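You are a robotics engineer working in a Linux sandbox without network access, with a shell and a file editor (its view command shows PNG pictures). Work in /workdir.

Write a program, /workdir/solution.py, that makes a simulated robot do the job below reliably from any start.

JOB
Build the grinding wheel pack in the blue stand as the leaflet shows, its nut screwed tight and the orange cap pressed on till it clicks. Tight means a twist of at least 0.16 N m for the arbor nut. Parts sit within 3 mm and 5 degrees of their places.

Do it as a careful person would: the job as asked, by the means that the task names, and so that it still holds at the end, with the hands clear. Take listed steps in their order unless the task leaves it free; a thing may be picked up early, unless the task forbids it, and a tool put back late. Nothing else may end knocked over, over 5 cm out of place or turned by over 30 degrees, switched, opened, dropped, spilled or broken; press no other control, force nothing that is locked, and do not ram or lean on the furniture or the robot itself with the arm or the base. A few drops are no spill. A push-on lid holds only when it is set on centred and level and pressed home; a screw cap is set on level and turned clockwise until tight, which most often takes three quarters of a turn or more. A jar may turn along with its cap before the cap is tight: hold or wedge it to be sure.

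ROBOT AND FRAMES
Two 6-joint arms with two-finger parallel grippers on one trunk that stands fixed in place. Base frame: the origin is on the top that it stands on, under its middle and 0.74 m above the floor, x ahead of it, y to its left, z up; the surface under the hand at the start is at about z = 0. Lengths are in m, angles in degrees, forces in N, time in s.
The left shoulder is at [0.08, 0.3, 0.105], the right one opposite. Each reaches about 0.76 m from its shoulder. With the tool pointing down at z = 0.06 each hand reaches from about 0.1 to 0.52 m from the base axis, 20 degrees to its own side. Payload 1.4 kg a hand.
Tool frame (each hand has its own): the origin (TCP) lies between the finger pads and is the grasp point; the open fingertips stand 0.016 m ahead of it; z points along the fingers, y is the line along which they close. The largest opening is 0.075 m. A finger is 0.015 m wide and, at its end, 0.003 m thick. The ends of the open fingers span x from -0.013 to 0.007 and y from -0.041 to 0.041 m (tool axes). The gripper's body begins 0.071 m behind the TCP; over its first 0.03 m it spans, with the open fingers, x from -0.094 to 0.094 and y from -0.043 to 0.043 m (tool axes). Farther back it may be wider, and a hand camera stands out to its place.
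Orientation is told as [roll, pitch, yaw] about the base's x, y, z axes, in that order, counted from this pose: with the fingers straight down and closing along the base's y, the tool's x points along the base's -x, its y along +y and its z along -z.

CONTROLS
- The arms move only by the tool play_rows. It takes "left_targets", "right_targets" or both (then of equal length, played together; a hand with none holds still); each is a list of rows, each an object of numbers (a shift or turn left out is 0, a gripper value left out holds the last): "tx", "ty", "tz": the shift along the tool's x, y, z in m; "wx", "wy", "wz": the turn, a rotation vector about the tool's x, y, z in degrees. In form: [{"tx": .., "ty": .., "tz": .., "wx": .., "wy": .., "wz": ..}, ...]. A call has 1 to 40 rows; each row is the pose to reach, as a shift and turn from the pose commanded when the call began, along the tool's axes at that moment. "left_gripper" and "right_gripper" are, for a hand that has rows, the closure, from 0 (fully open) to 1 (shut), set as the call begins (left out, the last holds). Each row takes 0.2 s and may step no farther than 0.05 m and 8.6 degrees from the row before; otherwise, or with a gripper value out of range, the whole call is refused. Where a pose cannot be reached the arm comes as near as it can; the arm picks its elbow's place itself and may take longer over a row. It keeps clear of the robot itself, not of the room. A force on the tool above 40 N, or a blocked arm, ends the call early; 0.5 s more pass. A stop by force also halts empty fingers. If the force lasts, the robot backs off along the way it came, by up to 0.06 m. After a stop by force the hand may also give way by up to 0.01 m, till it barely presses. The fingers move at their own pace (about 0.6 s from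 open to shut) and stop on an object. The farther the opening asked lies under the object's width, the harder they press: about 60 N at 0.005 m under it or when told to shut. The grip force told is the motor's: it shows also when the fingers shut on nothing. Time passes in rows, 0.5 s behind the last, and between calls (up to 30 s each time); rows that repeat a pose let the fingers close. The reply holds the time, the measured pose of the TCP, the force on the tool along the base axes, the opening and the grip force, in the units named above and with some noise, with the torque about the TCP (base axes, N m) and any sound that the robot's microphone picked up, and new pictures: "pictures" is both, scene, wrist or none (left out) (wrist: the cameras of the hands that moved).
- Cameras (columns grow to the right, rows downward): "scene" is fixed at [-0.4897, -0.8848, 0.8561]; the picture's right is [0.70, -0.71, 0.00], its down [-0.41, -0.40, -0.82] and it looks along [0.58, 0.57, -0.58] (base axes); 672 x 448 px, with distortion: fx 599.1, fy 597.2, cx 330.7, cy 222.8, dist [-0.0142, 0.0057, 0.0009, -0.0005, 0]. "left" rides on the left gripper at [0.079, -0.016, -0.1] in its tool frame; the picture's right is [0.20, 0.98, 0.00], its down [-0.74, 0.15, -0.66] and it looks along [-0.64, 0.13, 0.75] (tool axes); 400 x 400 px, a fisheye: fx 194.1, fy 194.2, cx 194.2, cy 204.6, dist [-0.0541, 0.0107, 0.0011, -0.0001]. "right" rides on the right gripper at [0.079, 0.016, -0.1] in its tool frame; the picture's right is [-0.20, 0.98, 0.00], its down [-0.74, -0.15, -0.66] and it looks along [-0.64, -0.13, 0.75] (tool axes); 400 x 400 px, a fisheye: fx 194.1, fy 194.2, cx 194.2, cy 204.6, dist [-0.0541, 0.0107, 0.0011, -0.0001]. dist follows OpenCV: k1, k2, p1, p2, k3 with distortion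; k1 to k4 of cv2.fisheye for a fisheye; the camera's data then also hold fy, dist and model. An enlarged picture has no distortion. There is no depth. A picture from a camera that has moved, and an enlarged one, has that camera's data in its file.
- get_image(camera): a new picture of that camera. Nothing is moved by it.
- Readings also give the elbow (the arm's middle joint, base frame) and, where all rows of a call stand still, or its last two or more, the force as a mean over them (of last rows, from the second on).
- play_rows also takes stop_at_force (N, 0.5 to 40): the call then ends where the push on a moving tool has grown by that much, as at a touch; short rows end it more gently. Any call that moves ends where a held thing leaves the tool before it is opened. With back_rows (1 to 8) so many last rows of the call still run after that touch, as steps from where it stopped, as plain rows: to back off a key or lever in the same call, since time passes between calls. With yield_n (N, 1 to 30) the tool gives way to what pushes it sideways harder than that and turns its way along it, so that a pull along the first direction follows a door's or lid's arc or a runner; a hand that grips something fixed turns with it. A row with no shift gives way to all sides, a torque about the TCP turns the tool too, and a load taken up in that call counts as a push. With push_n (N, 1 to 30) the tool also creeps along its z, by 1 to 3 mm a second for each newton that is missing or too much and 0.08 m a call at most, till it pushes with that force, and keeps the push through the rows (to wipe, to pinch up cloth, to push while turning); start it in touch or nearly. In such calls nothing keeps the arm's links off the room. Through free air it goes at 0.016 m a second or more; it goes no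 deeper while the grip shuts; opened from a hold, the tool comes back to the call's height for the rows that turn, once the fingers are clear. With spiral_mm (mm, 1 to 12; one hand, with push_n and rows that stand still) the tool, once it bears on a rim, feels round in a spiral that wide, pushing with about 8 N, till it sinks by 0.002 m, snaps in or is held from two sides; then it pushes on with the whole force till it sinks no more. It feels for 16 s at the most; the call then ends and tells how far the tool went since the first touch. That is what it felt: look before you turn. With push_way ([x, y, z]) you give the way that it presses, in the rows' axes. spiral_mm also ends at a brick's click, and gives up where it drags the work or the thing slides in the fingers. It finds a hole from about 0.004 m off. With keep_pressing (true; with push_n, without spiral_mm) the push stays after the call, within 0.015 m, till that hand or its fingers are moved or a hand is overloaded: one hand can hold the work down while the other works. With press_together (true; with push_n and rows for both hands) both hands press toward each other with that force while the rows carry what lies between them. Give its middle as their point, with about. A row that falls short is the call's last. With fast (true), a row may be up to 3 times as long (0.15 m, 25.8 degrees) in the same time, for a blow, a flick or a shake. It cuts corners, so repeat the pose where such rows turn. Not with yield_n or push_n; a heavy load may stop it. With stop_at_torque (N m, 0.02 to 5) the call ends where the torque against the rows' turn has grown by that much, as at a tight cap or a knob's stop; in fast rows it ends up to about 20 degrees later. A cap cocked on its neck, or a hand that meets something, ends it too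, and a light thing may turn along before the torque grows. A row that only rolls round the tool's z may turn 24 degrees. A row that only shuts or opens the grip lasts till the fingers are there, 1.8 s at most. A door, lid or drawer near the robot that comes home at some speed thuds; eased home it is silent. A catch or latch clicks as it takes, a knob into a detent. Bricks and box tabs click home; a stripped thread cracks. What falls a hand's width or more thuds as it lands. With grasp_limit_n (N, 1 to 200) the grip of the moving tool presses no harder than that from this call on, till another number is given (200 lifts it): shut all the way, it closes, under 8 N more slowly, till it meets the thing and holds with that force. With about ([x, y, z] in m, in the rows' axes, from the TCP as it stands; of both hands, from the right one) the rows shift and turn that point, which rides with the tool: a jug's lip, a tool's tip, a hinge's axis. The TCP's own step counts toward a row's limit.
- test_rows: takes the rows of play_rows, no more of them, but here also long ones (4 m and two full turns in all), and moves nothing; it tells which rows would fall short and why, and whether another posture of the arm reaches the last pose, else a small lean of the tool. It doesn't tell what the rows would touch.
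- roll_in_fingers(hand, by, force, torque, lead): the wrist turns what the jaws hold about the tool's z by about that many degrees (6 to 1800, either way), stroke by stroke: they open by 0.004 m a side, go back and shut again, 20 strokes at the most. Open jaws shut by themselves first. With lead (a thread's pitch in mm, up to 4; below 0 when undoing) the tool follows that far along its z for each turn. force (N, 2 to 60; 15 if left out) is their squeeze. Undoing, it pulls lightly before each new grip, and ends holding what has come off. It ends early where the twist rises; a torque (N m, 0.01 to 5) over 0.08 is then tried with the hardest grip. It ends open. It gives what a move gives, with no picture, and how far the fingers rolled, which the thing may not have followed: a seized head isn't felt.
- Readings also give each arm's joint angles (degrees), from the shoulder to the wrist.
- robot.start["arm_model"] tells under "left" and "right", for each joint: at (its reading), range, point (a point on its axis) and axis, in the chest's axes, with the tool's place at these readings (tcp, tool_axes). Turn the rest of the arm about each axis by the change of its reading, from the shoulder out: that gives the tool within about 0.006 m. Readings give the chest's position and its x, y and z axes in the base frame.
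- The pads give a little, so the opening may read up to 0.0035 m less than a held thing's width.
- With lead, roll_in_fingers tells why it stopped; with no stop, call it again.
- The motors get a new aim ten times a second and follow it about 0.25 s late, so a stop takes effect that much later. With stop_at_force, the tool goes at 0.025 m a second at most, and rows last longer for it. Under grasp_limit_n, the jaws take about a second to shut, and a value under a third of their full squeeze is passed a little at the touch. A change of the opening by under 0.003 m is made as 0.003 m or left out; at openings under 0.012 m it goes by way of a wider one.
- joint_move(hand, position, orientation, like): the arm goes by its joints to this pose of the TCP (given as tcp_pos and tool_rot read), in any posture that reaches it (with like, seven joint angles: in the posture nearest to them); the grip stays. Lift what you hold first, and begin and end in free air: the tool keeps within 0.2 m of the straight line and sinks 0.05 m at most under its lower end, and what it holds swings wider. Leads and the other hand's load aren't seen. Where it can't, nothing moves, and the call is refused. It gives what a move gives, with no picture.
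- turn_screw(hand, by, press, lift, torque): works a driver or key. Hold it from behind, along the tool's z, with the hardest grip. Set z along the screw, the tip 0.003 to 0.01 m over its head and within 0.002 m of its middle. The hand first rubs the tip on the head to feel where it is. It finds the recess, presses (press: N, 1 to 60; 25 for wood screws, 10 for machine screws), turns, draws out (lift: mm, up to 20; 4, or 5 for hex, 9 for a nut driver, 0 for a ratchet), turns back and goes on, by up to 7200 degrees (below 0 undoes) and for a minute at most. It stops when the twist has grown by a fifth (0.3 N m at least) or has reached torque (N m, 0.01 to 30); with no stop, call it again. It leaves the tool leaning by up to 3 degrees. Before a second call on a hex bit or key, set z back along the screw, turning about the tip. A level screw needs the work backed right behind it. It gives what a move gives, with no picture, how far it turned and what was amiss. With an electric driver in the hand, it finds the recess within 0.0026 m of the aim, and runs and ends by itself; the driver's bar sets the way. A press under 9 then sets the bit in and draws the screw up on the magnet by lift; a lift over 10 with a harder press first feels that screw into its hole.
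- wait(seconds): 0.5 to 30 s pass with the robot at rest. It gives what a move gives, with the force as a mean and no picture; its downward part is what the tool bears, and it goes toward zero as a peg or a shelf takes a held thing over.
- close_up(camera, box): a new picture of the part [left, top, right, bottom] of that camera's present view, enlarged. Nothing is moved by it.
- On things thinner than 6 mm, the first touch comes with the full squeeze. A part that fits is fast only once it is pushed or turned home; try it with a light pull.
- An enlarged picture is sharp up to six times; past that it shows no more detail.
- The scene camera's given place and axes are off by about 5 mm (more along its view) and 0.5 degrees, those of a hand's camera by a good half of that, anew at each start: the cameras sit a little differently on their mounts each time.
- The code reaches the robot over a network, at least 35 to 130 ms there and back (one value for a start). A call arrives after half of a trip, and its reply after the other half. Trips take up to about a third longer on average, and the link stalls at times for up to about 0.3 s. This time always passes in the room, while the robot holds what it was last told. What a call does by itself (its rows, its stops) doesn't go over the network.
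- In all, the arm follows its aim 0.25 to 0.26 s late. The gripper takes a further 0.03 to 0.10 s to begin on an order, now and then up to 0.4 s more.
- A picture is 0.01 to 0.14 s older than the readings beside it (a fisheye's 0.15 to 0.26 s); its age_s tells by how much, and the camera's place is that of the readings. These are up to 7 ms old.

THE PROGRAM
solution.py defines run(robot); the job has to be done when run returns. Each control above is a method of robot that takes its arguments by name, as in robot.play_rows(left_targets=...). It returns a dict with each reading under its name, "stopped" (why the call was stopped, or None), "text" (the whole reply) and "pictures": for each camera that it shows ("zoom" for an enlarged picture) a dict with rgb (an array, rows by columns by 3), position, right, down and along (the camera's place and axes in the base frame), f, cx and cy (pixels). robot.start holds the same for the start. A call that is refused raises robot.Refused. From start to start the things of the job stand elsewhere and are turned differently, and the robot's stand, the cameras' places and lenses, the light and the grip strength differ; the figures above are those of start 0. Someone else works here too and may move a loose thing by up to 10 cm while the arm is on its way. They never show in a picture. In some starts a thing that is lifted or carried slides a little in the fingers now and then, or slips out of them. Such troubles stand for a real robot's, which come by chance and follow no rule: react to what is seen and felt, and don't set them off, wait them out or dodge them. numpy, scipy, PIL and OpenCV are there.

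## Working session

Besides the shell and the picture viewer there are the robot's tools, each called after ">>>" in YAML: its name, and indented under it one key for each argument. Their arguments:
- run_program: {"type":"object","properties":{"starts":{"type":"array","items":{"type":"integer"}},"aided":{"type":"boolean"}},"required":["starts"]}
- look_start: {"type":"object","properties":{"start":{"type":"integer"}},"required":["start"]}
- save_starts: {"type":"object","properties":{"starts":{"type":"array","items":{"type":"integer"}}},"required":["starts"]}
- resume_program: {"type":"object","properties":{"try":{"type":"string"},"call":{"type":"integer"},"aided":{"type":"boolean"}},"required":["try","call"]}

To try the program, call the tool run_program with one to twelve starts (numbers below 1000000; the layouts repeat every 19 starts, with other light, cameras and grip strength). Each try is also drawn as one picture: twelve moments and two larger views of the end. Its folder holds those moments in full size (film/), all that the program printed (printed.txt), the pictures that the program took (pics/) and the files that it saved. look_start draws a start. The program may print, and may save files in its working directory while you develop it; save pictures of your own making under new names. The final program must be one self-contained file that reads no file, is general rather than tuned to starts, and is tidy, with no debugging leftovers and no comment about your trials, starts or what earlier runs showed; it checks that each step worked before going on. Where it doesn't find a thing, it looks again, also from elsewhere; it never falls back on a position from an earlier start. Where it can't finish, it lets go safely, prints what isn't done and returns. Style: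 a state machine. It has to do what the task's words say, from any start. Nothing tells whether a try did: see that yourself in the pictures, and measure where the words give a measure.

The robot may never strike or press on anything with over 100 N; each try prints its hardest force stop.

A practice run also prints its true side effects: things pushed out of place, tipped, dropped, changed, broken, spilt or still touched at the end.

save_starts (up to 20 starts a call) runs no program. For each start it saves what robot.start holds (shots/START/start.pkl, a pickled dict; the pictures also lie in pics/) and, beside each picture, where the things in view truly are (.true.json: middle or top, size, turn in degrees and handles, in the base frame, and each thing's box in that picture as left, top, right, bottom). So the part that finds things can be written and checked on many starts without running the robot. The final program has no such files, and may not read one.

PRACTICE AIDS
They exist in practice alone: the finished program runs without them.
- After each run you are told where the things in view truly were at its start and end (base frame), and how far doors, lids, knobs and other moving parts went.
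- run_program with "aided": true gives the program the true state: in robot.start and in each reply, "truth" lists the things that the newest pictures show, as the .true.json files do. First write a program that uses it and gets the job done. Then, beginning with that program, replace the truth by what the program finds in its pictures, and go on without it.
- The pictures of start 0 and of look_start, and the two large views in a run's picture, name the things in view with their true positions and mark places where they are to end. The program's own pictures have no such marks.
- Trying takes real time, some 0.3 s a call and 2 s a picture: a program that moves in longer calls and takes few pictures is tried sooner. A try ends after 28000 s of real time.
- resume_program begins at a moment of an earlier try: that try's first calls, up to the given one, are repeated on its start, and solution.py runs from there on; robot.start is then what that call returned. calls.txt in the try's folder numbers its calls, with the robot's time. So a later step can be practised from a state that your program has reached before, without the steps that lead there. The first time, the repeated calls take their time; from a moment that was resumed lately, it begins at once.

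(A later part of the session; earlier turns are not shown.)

View /tmp/a.png

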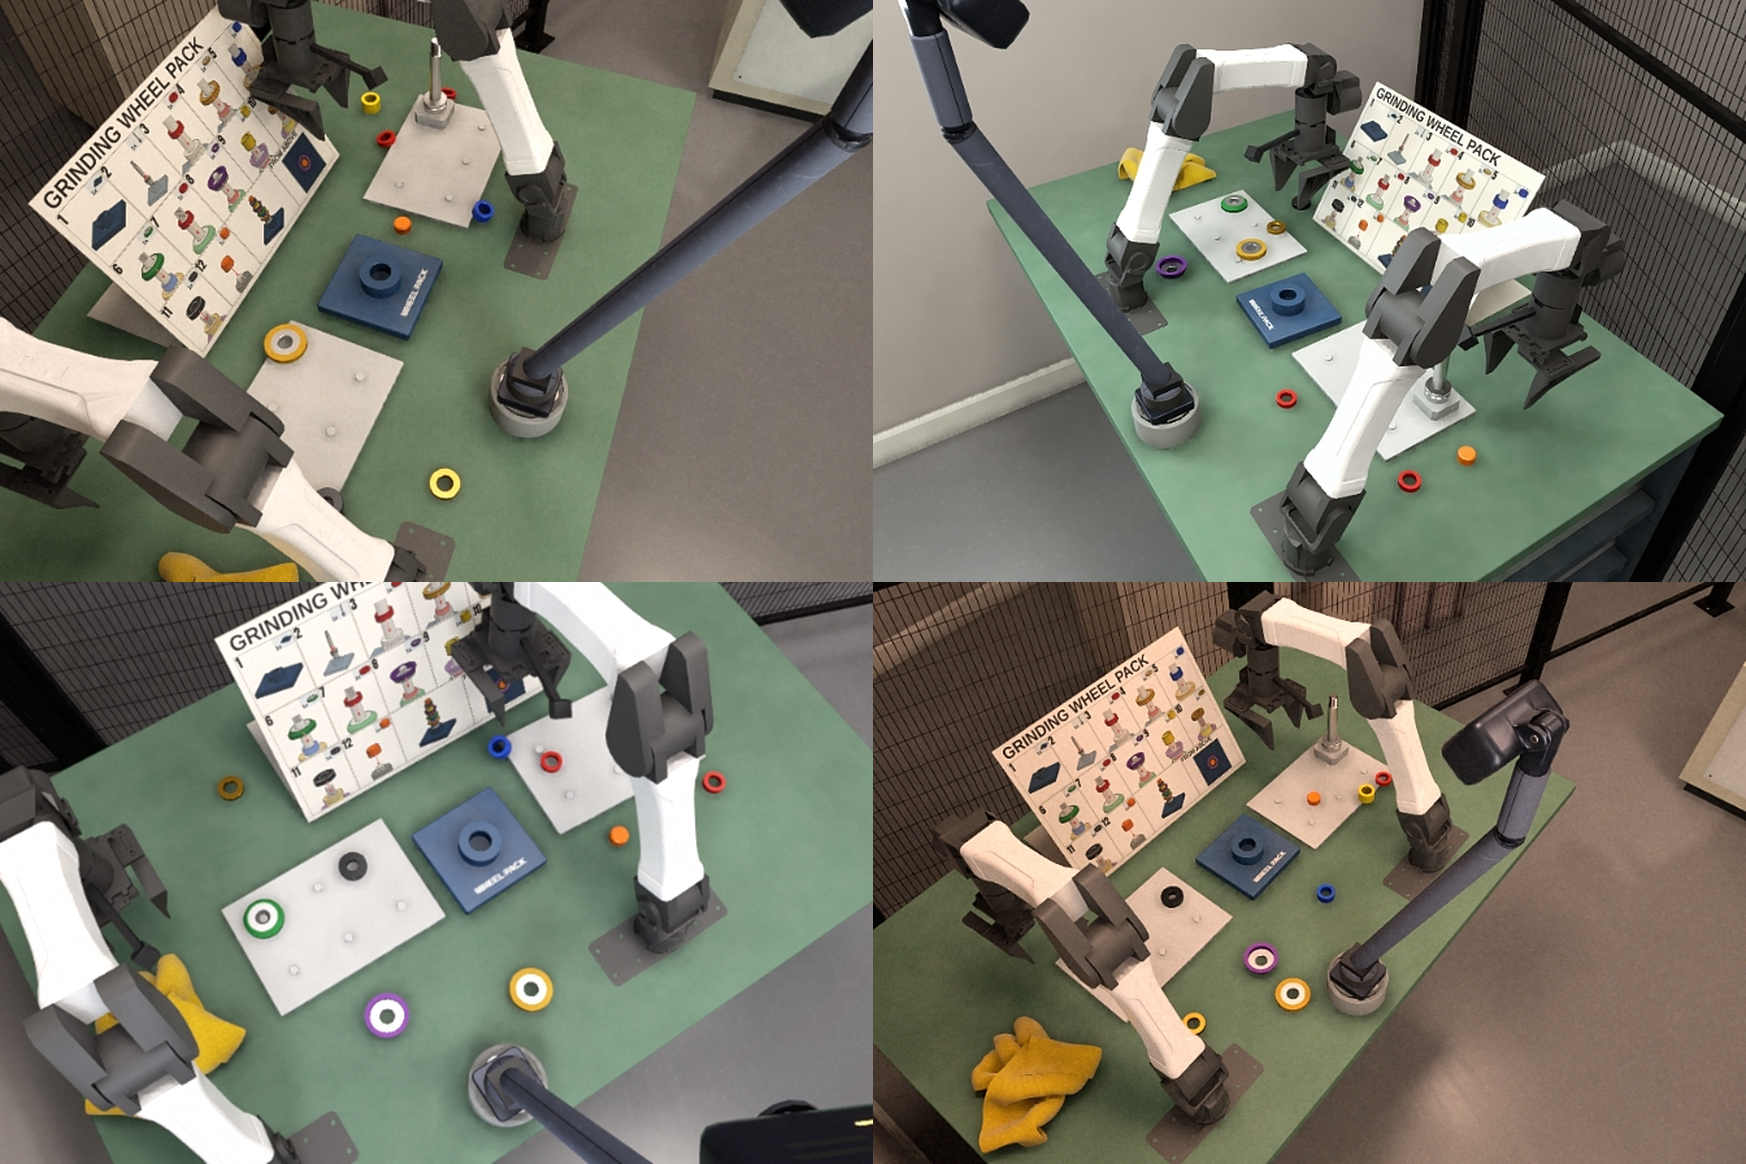

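```bash
cd /workdir/dev; ls -la; cat build.sh; wc -l *.py; cat kin.py cam.py
```

```text
total 848
drwxr-xr-x 2 agent agent   4096 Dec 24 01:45 .
drwxr-xr-x 7 agent agent   4096 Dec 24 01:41 ..
-rw-r--r-- 1 agent agent   9302 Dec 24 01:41 arm.py
-rwxr-xr-x 1 agent agent    206 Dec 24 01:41 build.sh
-rw-r--r-- 1 agent agent 610802 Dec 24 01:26 cal.pkl
-rw-r--r-- 1 agent agent   3310 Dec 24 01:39 cam.py
-rw-r--r-- 1 agent agent   4203 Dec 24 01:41 debug.py
-rw-r--r-- 1 agent agent   2537 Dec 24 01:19 exp1.py
-rw-r--r-- 1 agent agent   3034 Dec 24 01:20 exp2.py
-rw-r--r-- 1 agent agent   1844 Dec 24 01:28 exp3.py
-rw-r--r-- 1 agent agent   2877 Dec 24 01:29 exp4.py
-rw-r--r-- 1 agent agent   1000 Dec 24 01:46 exp5.py
-rw-r--r-- 1 agent agent    830 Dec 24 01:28 exphead.py
-rw-r--r-- 1 agent agent   8048 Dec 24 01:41 job.py
-rw-r--r-- 1 agent agent   4980 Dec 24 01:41 kin.py
-rw-r--r-- 1 agent agent   1105 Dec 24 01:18 kin0.py
-rw-r--r-- 1 agent agent   6594 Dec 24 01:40 room.py
-rw-r--r-- 1 agent agent  51883 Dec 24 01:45 self.pkl
-rw-r--r-- 1 agent agent   9002 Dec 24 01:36 shapes.py
-rw-r--r-- 1 agent agent   9362 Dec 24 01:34 shapes_old.py
-rw-r--r-- 1 agent agent   1420 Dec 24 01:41 shim.py
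-rw-r--r-- 1 agent agent    601 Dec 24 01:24 t1.py
-rw-r--r-- 1 agent agent    674 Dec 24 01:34 t10.py
-rw-r--r-- 1 agent agent   2527 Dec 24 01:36 t11.py
-rw-r--r-- 1 agent agent   1074 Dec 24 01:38 t12.py
-rw-r--r-- 1 agent agent    521 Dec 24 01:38 t13.py
-rw-r--r-- 1 agent agent   1259 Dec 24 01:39 t14.py
-rw-r--r-- 1 agent agent   1104 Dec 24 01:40 t15.py
-rw-r--r-- 1 agent agent    740 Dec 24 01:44 t16.py
-rw-r--r-- 1 agent agent   1893 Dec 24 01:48 t17.py
-rw-r--r-- 1 agent agent    405 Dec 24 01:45 t18.py
-rw-r--r-- 1 agent agent   1444 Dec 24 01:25 t2.py
-rw-r--r-- 1 agent agent    706 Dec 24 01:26 t3.py
-rw-r--r-- 1 agent agent   2099 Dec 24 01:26 t4.py
-rw-r--r-- 1 agent agent   1093 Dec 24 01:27 t5.py
-rw-r--r-- 1 agent agent    771 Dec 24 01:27 t6.py
-rw-r--r-- 1 agent agent    920 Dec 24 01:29 t7.py
-rw-r--r-- 1 agent agent    271 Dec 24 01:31 t8.py
-rw-r--r-- 1 agent agent   3522 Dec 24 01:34 t9.py
-rw-r--r-- 1 agent agent   3276 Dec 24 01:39 things.py
-rw-r--r-- 1 agent agent   1244 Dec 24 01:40 util.py
#!/bin/sh
cd /workdir/dev
cat kin.py cam.py shapes.py things.py arm.py room.py $( [ -f see.py ] && echo see.py ) job.py "$@" > ../solution.py
python -c "import ast;ast.parse(open('../solution.py').read())"
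  212 arm.py
   67 cam.py
   76 debug.py
   55 exp1.py
   57 exp2.py
   31 exp3.py
   44 exp4.py
   18 exp5.py
   18 exphead.py
  179 job.py
  146 kin.py
   28 kin0.py
  145 room.py
  161 shapes.py
  162 shapes_old.py
   24 shim.py
   12 t1.py
   15 t10.py
   36 t11.py
   17 t12.py
    8 t13.py
   23 t14.py
   22 t15.py
   15 t16.py
   30 t17.py
    9 t18.py
   36 t2.py
   14 t3.py
   31 t4.py
   18 t5.py
   13 t6.py
   14 t7.py
    5 t8.py
   58 t9.py
   60 things.py
   20 util.py
 1879 total
import collections
import enum
import functools
import itertools

import cv2
import numpy as np
from scipy.optimize import least_squares
from scipy.spatial import ConvexHull
from scipy.spatial.transform import Rotation

UP = np.array([0.0, 0.0, 1.0])
TOOL_DOWN = np.diag([-1.0, 1.0, -1.0])


def unit(v):
    return v / np.linalg.norm(v, axis=-1, keepdims=True)


def level(heading):
    return np.stack([np.cos(heading), np.sin(heading), np.zeros_like(heading)], -1)


def rot(vector):
    return cv2.Rodrigues(np.asarray(vector, float))[0]


def rotvec(matrix):
    return cv2.Rodrigues(np.ascontiguousarray(matrix))[0].ravel()


def pose(rotation=np.eye(3), position=(0.0, 0.0, 0.0)):
    matrix = np.eye(4)
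    matrix[:3, :3], matrix[:3, 3] = rotation, position
    return matrix


def inverse(matrix):
    return pose(matrix[:3, :3].T, -matrix[:3, :3].T @ matrix[:3, 3])


def apply(matrix, points):
    return np.asarray(points) @ matrix[:3, :3].T + matrix[:3, 3]


def nudge(placed, change):
    """The pose shifted and turned about its own origin, along the axes that it is given in."""
    return pose(rot(change[3:]) @ placed[:3, :3], placed[:3, 3] + change[:3])


def difference(placed, base):
    return np.concatenate([placed[:3, 3] - base[:3, 3], rotvec(placed[:3, :3] @ base[:3, :3].T)])


def swing(source, target):
    """The least turn that takes one unit vector to another."""
    across = np.cross(source, target) + [1e-9, 0.0, 0.0]
    return rot(unit(across) * np.arctan2(np.linalg.norm(across), source @ target))


def unspun(placed):
    return pose(swing(UP, placed[:3, 2]), placed[:3, 3])


def tool_axes(heading, lean):
    """Fingers down, leaning by `lean` toward `heading`, closing level and across it (radians)."""
    return rot(UP * heading) @ rot([0.0, -lean, 0.0]) @ TOOL_DOWN


JOINT_POINTS = np.array([[0, 0, .0641], [.02, 0, .105], [.02, 0, .369], [.265, 0, .429], [.265, 0, .355], [.265, 0, .355]])
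JOINT_AXES = np.array([[0, 0, 1], [0, 1, 0], [0, 1, 0], [0, 1, 0], [-1, 0, 0], [0, 0, -1]], float)
JOINT_ZERO = np.radians([0, 0, 90, 90, 90, 0])
JOINT_LOW = np.radians([-148, -88, 2, -88, 2, -118]) - JOINT_ZERO
JOINT_HIGH = np.radians([148, 118, 175, 88, 178, 118]) - JOINT_ZERO
TOOL_AT_ZERO = pose(TOOL_DOWN, [.221, 0, .1887])
BASES = {'left': np.array([.06, .3, 0]), 'right': np.array([.06, -.3, 0])}
SIGNS = {'left': np.array([-1, 1, 1, 1, -1, -1]), 'right': np.ones(6)}


def to_q(side, reading):
    return (np.radians(np.delete(reading, 2)) - JOINT_ZERO) * SIGNS[side]


def from_q(side, q):
    return [float(v) for v in np.insert(np.degrees(q * SIGNS[side] + JOINT_ZERO), 2, 0.0)]


def chain(side, q):
    frame, frames = pose(position=BASES[side]), []
    for point, axis, angle in zip(JOINT_POINTS, JOINT_AXES, q):
        turn = rot(axis * angle)
        frame = frame @ pose(turn, point - turn @ point)
        frames.append(frame)
    return frames


def fk(side, q):
    return chain(side, q)[-1] @ TOOL_AT_ZERO


def jacobian(side, q):
    frames = chain(side, q)
    tcp = (frames[-1] @ TOOL_AT_ZERO)[:3, 3]
    axes = np.array([frame[:3, :3] @ axis for frame, axis in zip(frames, JOINT_AXES)])
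    points = np.array([apply(frame, point) for frame, point in zip(frames, JOINT_POINTS)])
    return np.vstack([np.cross(axes, tcp - points).T, axes.T])


def own_weight(q):
    """The torques (N m) that the arm's weight puts on its joints."""
    upper, fore, pitch = np.cumsum(q[1:4])
    hand = 0.8 * np.cos(q[4]) + 1.17
    wrist = -hand * np.sin(pitch)
    elbow = wrist + 5.36 * np.cos(fore) + 1.52 * np.sin(fore)
    return np.array([0.0, elbow + 8.97 * np.sin(upper), elbow, wrist, -0.8 * np.cos(pitch) * np.sin(q[4]), 0.0])


def ik(side, tool):
    wrist = apply(tool, [-.044, 0, -.1663]) - BASES[side]
    q1 = np.arctan2(wrist[1], wrist[0])
    axes = rot(UP * -q1) @ tool[:3, :3]
    z = axes[:, 2]
    pitch = np.arctan2(-z[0], -z[2])
    q5 = -np.arcsin(np.clip(z[1], -1, 1))
    rest = rot([q5, 0, 0]) @ rot([0, -pitch, 0]) @ axes @ TOOL_DOWN
    q6 = -np.arctan2(rest[1, 0], rest[0, 0])
    ahead = np.hypot(wrist[0], wrist[1]) + .074 * np.sin(pitch) - .02
    above = wrist[2] + .074 * np.cos(pitch) - .105
    upper, fore, span = .264, np.hypot(.245, .06), np.hypot(ahead, above)
    if span >= upper + fore or span < .02:
        return None
    q2 = np.arctan2(ahead, above) - np.arccos((upper ** 2 + span ** 2 - fore ** 2) / (2 * upper * span))
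    q3 = np.arccos((span ** 2 - upper ** 2 - fore ** 2) / (2 * upper * fore)) - np.arctan2(.245, .06)
    return np.array([q1, q2, q3, pitch - q2 - q3, q5, q6])


def margin(q):
    return -1.0 if q is None else float(np.min(np.minimum(q - JOINT_LOW, JOINT_HIGH - q)))


def read_pose(reply, side):
    return pose(Rotation.from_euler('xyz', reply[side + '_tool_rot'], degrees=True).as_matrix() @ TOOL_DOWN, reply[side + '_tcp_pos'])


def euler(tool):
    return [float(v) for v in Rotation.from_matrix(tool[:3, :3] @ TOOL_DOWN).as_euler('xyz', degrees=True)]


class View:
    """A picture with its lens; `frame` is the camera's pose in the base frame."""

    def __init__(self, picture):
        self.rgb = np.ascontiguousarray(picture['rgb'], np.uint8)
        self.size = np.array(self.rgb.shape[1::-1])
        self.focal = np.array([picture['f'], picture.get('fy', picture['f'])])
        self.centre = np.array([picture['cx'], picture['cy']])
        self.model, self.dist = picture.get('model'), picture.get('dist')
        left, _, right = np.linalg.svd(np.array([picture['right'], picture['down'], picture['along']]).T)
        self.told = pose(left @ right, picture['position'])
        self.frame = self.told
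        self.covers = []
        self.tone = cv2.GaussianBlur(self.rgb.astype(np.float32), (0, 0), 0.9)
        self.grain = 1.0 + 1.5 * float(np.median(np.linalg.norm(self.tone[2:] - self.tone[:-2], axis=2)))

    def _bend(self, angle):
        return angle * np.polyval([*self.dist[::-1], 1.0], angle ** 2)

    def _distort(self, flat):
        k1, k2, p1, p2, k3 = self.dist
        x, y = flat[..., 0], flat[..., 1]
        r2 = x * x + y * y
        gain = 1 + r2 * (k1 + r2 * (k2 + r2 * k3))
        return np.stack([x * gain + 2 * p1 * x * y + p2 * (r2 + 2 * x * x),
                         y * gain + 2 * p2 * x * y + p1 * (r2 + 2 * y * y)], -1)

    def pixels(self, points):
        """Where points, given in the camera's axes, show."""
        points = np.asarray(points, float)
        if self.model == 'fisheye':
            radius = np.linalg.norm(points[..., :2], axis=-1, keepdims=True) + 1e-12
            flat = points[..., :2] / radius * self._bend(np.arctan2(radius, points[..., 2:]))
        else:
            flat = points[..., :2] / np.maximum(points[..., 2:], 1e-3)
            if self.model == 'radial':
                flat = self._distort(np.clip(flat, -2, 2))
        return flat * self.focal + self.centre

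    def rays(self, pixels):
        """Unit lines of sight, in the camera's axes."""
        seen = (np.asarray(pixels, float) - self.centre) / self.focal
        if self.model == 'fisheye':
            radius = np.linalg.norm(seen, axis=-1, keepdims=True) + 1e-12
            angle = radius.copy()
            for _ in range(6):
                angle += radius - self._bend(angle)
            return np.concatenate([seen / radius * np.sin(angle), np.cos(angle)], -1)
        flat = seen.copy()
        for _ in range(4 if self.model == 'radial' else 0):
            flat += seen - self._distort(flat)
        return unit(np.concatenate([flat, np.ones_like(flat[..., :1])], -1))

    def sample(self, at):
        at = np.asarray(at, np.float32)
        return cv2.remap(self.tone, at[..., 0], at[..., 1], cv2.INTER_LINEAR, borderMode=cv2.BORDER_REPLICATE)

    def zoom_box(self, points):
        """The smallest box whose enlargement shows these points (camera axes)."""
        flat = np.clip(points[:, :2] / np.maximum(points[:, 2:], 1e-3), -1.5, 1.5)
        low, high = flat.min(0), flat.max(0)
        corners = np.array([[x, y, 1.0] for x in (low[0], high[0]) for y in (low[1], high[1])])
        at = self.pixels(corners)
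        box = np.array([at[:2, 0].max(), at[::2, 1].max(), at[2:, 0].min(), at[1::2, 1].min()])
        return [int(v) for v in np.clip(np.round(box), 0, np.tile(self.size, 2))]
```

```bash
cd /workdir/dev; cat shapes.py things.py
```

```text
# ---------------------------------------------------------------- solids, and fitting them to a picture

class Turned:
    """A solid of revolution about z, from its section: (radius, height) in mm, anticlockwise."""

    def __init__(self, section, tint=(0, 0, 0), lift=0.0):
        self.tint = np.array(tint, float)
        self.corner = np.array(section, float) / 1000 + [0.0, lift]
        self.step = np.roll(self.corner, -1, 0) - self.corner
        self.length = np.linalg.norm(self.step, axis=1)
        self.normal = self.step[:, ::-1] * [1, -1] / self.length[:, None]

    def hit(self, eye, rays):
        """How far along each ray from the eye the solid begins."""
        nr, nz = self.normal.T
        rest = (self.normal * self.corner).sum(1) - nz * eye[2]
        rise = rays[:, 2:] * nz
        a = nr ** 2 * (rays[:, :2] ** 2).sum(1, keepdims=True) - rise ** 2 + 1e-18
        b = nr ** 2 * (rays[:, :2] @ eye[:2])[:, None] + rest * rise
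        c = nr ** 2 * (eye[:2] @ eye[:2]) - rest ** 2
        root = np.sqrt(np.maximum(b * b - a * c, 0))
        far = np.stack([(-b - root) / a, (-b + root) / a])
        r = np.hypot(eye[0] + far * rays[:, :1], eye[1] + far * rays[:, 1:2]) - self.corner[:, 0]
        z = eye[2] + far * rays[:, 2:] - self.corner[:, 1]
        along = (r * self.step[:, 0] + z * self.step[:, 1]) / self.length ** 2
        real = (np.abs(r * nr + z * nz) < 1e-6) & (along >= 0) & (along <= 1) & (far > 0)
        return np.where(real, far, np.inf).min((0, 2))

    def edges(self, eye, spacing):
        """Points on the rims and flanks that may show, with their tangents."""
        bearing, distance = np.arctan2(eye[1], eye[0]), np.hypot(*eye[:2]) + 1e-9
        for k, (radius, height) in enumerate(self.corner):
            if radius > 0:
                out = level(np.linspace(0, 2 * np.pi, max(12, int(2 * np.pi * radius / spacing)), endpoint=False))
                sight = np.stack([out @ eye - radius, np.full(len(out), eye[2] - height)], 1)
                out = out[(sight @ self.normal[k - 1] > 0) | (sight @ self.normal[k] > 0)]
                yield out * radius + UP * height, np.cross(UP, out)
            nr, nz = self.normal[k]
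            cosine = (nr * radius + nz * (height - eye[2])) / (nr * distance) if abs(nr) > 0.1 else 2
            count = int(self.length[k] / spacing)
            if abs(cosine) < 1 and 2 * radius + self.step[k, 0] > 0 and count:
                section = self.corner[k] + self.step[k] * (np.arange(count)[:, None] + 0.5) / count
                for sign in (1, -1):
                    plane = np.array([level(bearing + sign * np.arccos(cosine)), UP])
                    yield section @ plane, np.tile(unit(self.step[k] @ plane), (count, 1))


class Hull:
    """A convex solid: all that lies within `rounding` of the hull of its corners (mm)."""

    def __init__(self, corners, tint=(0, 0, 0), rounding=0.0):
        self.tint, self.rounding = np.array(tint, float), rounding / 1000
        self.corners = np.array(corners, float) / 1000
        hull = ConvexHull(self.corners)
        self.planes = hull.equations
        self.seams = [(a, b, self.corners[np.intersect1d(hull.simplices[a], hull.simplices[b])])
                      for a, others in enumerate(hull.neighbors) for b in others
                      if a < b and not np.allclose(self.planes[a], self.planes[b])]

    def hit(self, eye, rays):
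        slope = rays @ self.planes[:, :3].T + 1e-12
        far = (0.7 * self.rounding - self.planes @ [*eye, 1.0]) / slope
        enters, leaves = np.where(slope < 0, far, 0).max(1), np.where(slope > 0, far, np.inf).min(1)
        return np.where(enters < leaves, enters, np.inf)

    def edges(self, eye, spacing):
        faces_eye = self.planes @ [*eye, 1.0] > self.rounding
        for a, b, (start, end) in self.seams:
            if faces_eye[a] != faces_eye[b]:
                out = unit(np.cross(eye - start, end - start))
                out *= np.sign(out @ (start - self.corners.mean(0)))
                count = max(1, int(np.linalg.norm(end - start) / spacing))
                spots = (np.arange(count)[:, None] + 0.5) / count
                yield start + spots * (end - start) + out * self.rounding, np.tile(unit(end - start), (count, 1))


def box_corners(low, high):
    return np.array(list(itertools.product(*zip(low, high))), float)


def depths(solids, placed, rays):
    """For each solid, placed in the camera's frame, how far along each ray it begins."""
    eye = inverse(placed)[:3, 3]
    return np.array([solid.hit(eye, rays @ placed[:3, :3]) for solid in solids])


def nearest_solid(solids, placed, rays):
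    far = depths(solids, placed, rays)
    return np.where(np.isfinite(far.min(0)), far.argmin(0), -1)


def contour(view, solids, placed, pixel_spacing=4.0):
    """The edge points that show: model points, pixels, normals, the change of tint across, and which are borders."""
    sight = view.rays(view.size / 2 + np.array([[0, 0], [1, 0], [0, 1]]))
    pixel = np.linalg.norm(placed[:3, 3]) * np.linalg.norm(sight[1:] - sight[0], axis=1).mean()
    pieces = [piece for solid in solids for piece in solid.edges(inverse(placed)[:3, 3], pixel_spacing * pixel)]
    points, tangents = (np.concatenate(column) for column in zip(*pieces))
    seen = apply(placed, points)
    at = view.pixels(seen)
    shows = np.all((at > 3) & (at < view.size - 4), 1)
    for cover, where in [(solids, placed), *view.covers]:
        shows[shows] = depths(cover, where, unit(seen[shows])).min(0) > np.linalg.norm(seen[shows], axis=1) - 0.0003
    points, at = points[shows], at[shows]
    way = view.pixels(apply(placed, points + 1e-4 * tangents[shows])) - at
    normal = unit(way[:, ::-1] * [-1, 1] + 1e-12)
    aside = max(1.0, 0.0012 / pixel) * normal
    before, after = (nearest_solid(solids, placed, view.rays(at + side * aside)) for side in (-1, 1))
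    tints = np.array([solid.tint for solid in solids] + [np.zeros(3)])
    change = tints[before] - tints[after]
    return points, at, normal, change, change.any(1) | ((before < 0) != (after < 0))


def edge_candidates(view, at, normal, tint, reach):
    """Along each normal: where the picture has edges, and how well each suits the expected change of tint."""
    offsets = np.arange(-reach, reach + 1)
    line = at[:, None] + offsets[:, None] * normal[:, None]
    colours = sum(view.sample(line + side * normal[:, None, ::-1] * [1, -1]) for side in (-1.5, 0, 1.5)) / 3
    fall = colours[:, :-2] - colours[:, 2:]
    slope = np.linalg.norm(fall, axis=2)
    tinted = tint.any(1)
    slope[tinted] = 0.1 * slope[tinted] + np.maximum((fall[tinted] * unit(tint[tinted])[:, None]).sum(2), 0)
    left, mid, right = slope[:, :-2], slope[:, 1:-1], slope[:, 2:]
    where = offsets[2:-2] + np.clip((right - left) / (2 * np.maximum(2 * mid - left - right, 1e-6)), -0.5, 0.5)
    contrast = mid / (colours[:, 2:-2].mean(2) + 20)
    strength = ((mid > left) & (mid >= right)) * mid ** 2 / (mid ** 2 + view.grain ** 2)
    return where, strength * contrast / (contrast.max(1, keepdims=True) + 1e-9)


Fit = collections.namedtuple('Fit', 'placed information match')


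def fit_edges(view, solids, prior, spread, widths, start=None):
    """Pull the solids' edges onto the picture's, from coarse to fine. Poses are in the camera's frame."""
    placed, firmness = prior if start is None else start, np.linalg.inv(spread)
    is_round = all(isinstance(solid, Turned) for solid in solids)
    for width in widths:
        found = contour(view, solids, placed, 3.0 if width < 3 else 5.0)
        if width > 3:
            found = [column[found[-1]] for column in found]
        points, at, normal, tint, border = found
        if border.sum() < 12:
            return Fit(placed, firmness, 0.0)
        where, strength = edge_candidates(view, at, normal, tint, int(2.5 * width + 4))
        for _ in range(4):
            seen = apply(placed, points)
            now = view.pixels(seen)
            shift = np.stack([((view.pixels(seen + step) - now) * normal).sum(1) for step in 1e-5 * np.eye(3)], 1) / 1e-5
            slopes = np.hstack([shift, np.cross(seen - placed[:3, 3], shift)])
            gap = where - ((now - at) * normal).sum(1, keepdims=True)
            pull = strength * np.exp(-gap ** 2 / (2 * width ** 2))
            miss = (pull ** 2 * gap).sum(1) / ((pull ** 2).sum(1) + 1e-12)
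            trust = pull.max(1) / (pull.max(1) + 0.2)
            weight = trust * np.where(border, 1.0, 0.5) / (2 * width) ** 2
            information = slopes.T @ (slopes * weight[:, None])
            pulled = slopes.T @ (weight * miss) - firmness @ difference(placed, prior)
            spin = np.concatenate([np.zeros(3), placed[:3, 2]]) * (1e4 if is_round else 0.0)
            placed = nudge(placed, np.linalg.solve(information + firmness + np.outer(spin, spin), pulled))
    fit_edges.last = (points, now, normal, border, miss, trust)  # DEBUG
    return Fit(placed, information, float(pull.max(1)[border].mean()))


# ---------------------------------------------------------------- the things of the job

def ring(inner, outer, low, high):
    return [(inner, low), (outer, low), (outer, high), (inner, high)]


class Part:
    """A piece of the pack. Its origin is the middle of its underside; measures are given in mm.

    `seat` is its height in the finished pack, `pinch` how high up its side the fingertips hold it.
    """

    def __init__(self, name, radius, height, seat, pinch, hues, *sections):
        self.name, self.hues, self.sections = name, hues, sections
        self.radius, self.height, self.seat, self.pinch = np.array([radius, height, seat, pinch]) / 1000
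        self.solids = self.lifted(0.0)

    def lifted(self, lift):
        return [Turned(*section, lift=lift) for section in self.sections]

    def outline(self, spare):
        rim = level(np.arange(8) * np.pi / 4) * (self.radius + spare)
        return np.concatenate([rim - UP * spare / 2, rim + UP * (self.height + spare / 2)])


RED, BLUE, YELLOW, GOLD = (2, -1, -1), (-1, -1, 2), (1, 1, -2), (1, 0.3, -1.3)
GREEN, PURPLE, ORANGE, SLATE, DARK = (-1.5, 2, -0.5), (1, -2, 1), (1, 0, -1), (0, -1, 1), (-1, -1, -1)
ARBOR = Part('arbor', 20, 156, 25, 95, None,
             ([(0, 0), (13, 0), (14.8, 2), (14.8, 20), (20, 20), (20, 39.7), (9.9, 39.7), (9.9, 130.5),
               (7.9, 133), (7.9, 154), (6, 156), (0, 156)],))
NUT = Part('arbor nut', 20, 12, 158, 3, None, (ring(8.3, 19.8, 0.5, 11.7), DARK))
CAP = Part('orange cap', 13, 15, 170, 4, (14, 36), ([(0, 0), (13, 0), (13, 13.2), (11.2, 15), (0, 15)], ORANGE))
PACK = [
    ARBOR,
    Part('first red spacer', 16, 10, 65, 2, (-14, 12), (ring(10.1, 16, 0.5, 9.5), RED)),
    Part('gold flat wheel', 29, 10, 75, 2, (30, 54), (ring(20.1, 29, 0.3, 9.7), GOLD), (ring(10.3, 20.1, 0.3, 9.7),)),
    Part('blue spacer', 16, 15, 85, 4, (215, 250), (ring(10.1, 16, 0.5, 14.5), BLUE)),
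    Part('green bevel wheel', 28, 12, 100, 1, (115, 160),
         ([(20.1, 0), (28, 0), (28, 5.8), (22.5, 12), (20.1, 12)], GREEN), (ring(10.4, 20.1, 0, 12),)),
    Part('second red spacer', 16, 10, 112, 2, (-14, 12), (ring(10.1, 16, 0.5, 9.5), RED)),
    Part('purple cup wheel', 29, 17, 122, 7, (255, 310),
         ([(22.4, 6), (24.8, 6), (29, 14.1), (29, 17), (22.2, 17)], PURPLE), (ring(10.5, 22.4, 0, 6),)),
    Part('yellow spacer', 16, 22, 128, 13, (46, 68), (ring(10.1, 16, 0.5, 21.5), YELLOW)),
    Part('brass washer', 19, 8, 150, 1.5, (26, 60), (ring(10.4, 19, 0.1, 7.9), GOLD)),
    NUT,
    CAP,
]
STAND = [Hull(box_corners([-67, -67, 6.5], [67, 67, 17]), SLATE, 3),
         Turned([(0, 20), (30, 20), (30, 44.8), (15.1, 44.8), (15.1, 24), (0, 24)], SLATE)]
STAND_CORNERS = box_corners([-0.085, -0.085, 0], [0.085, 0.085, 0.03])
SOCKET_TOP, ARBOR_TIP, SHAFT_RADIUS = 0.045, 0.181, 0.01
PEGS = np.array([[x, y, 0.008] for x in (-0.043, 0.043) for y in (-0.085, 0.0, 0.085)])
FINGER = (np.array([(7, 0, 16), (7, 2.7, 16), (7, 7.7, -12), (7, 0, -12), (-4, 0, 16), (-15, 0, 4), (-26.3, 0, -12)]),
          np.array([(7, 7.7, -12), (7, 0, -12), (-26.3, 0, -12), (7, 26, -55), (7, 0, -55), (-56, 0, -55)]))


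def fingers(gap, rounding=0.0):
    return [Hull((piece + [0, 500 * gap, 0]) * [1, side, 1], DARK, rounding) for side in (1, -1) for piece in FINGER]
```

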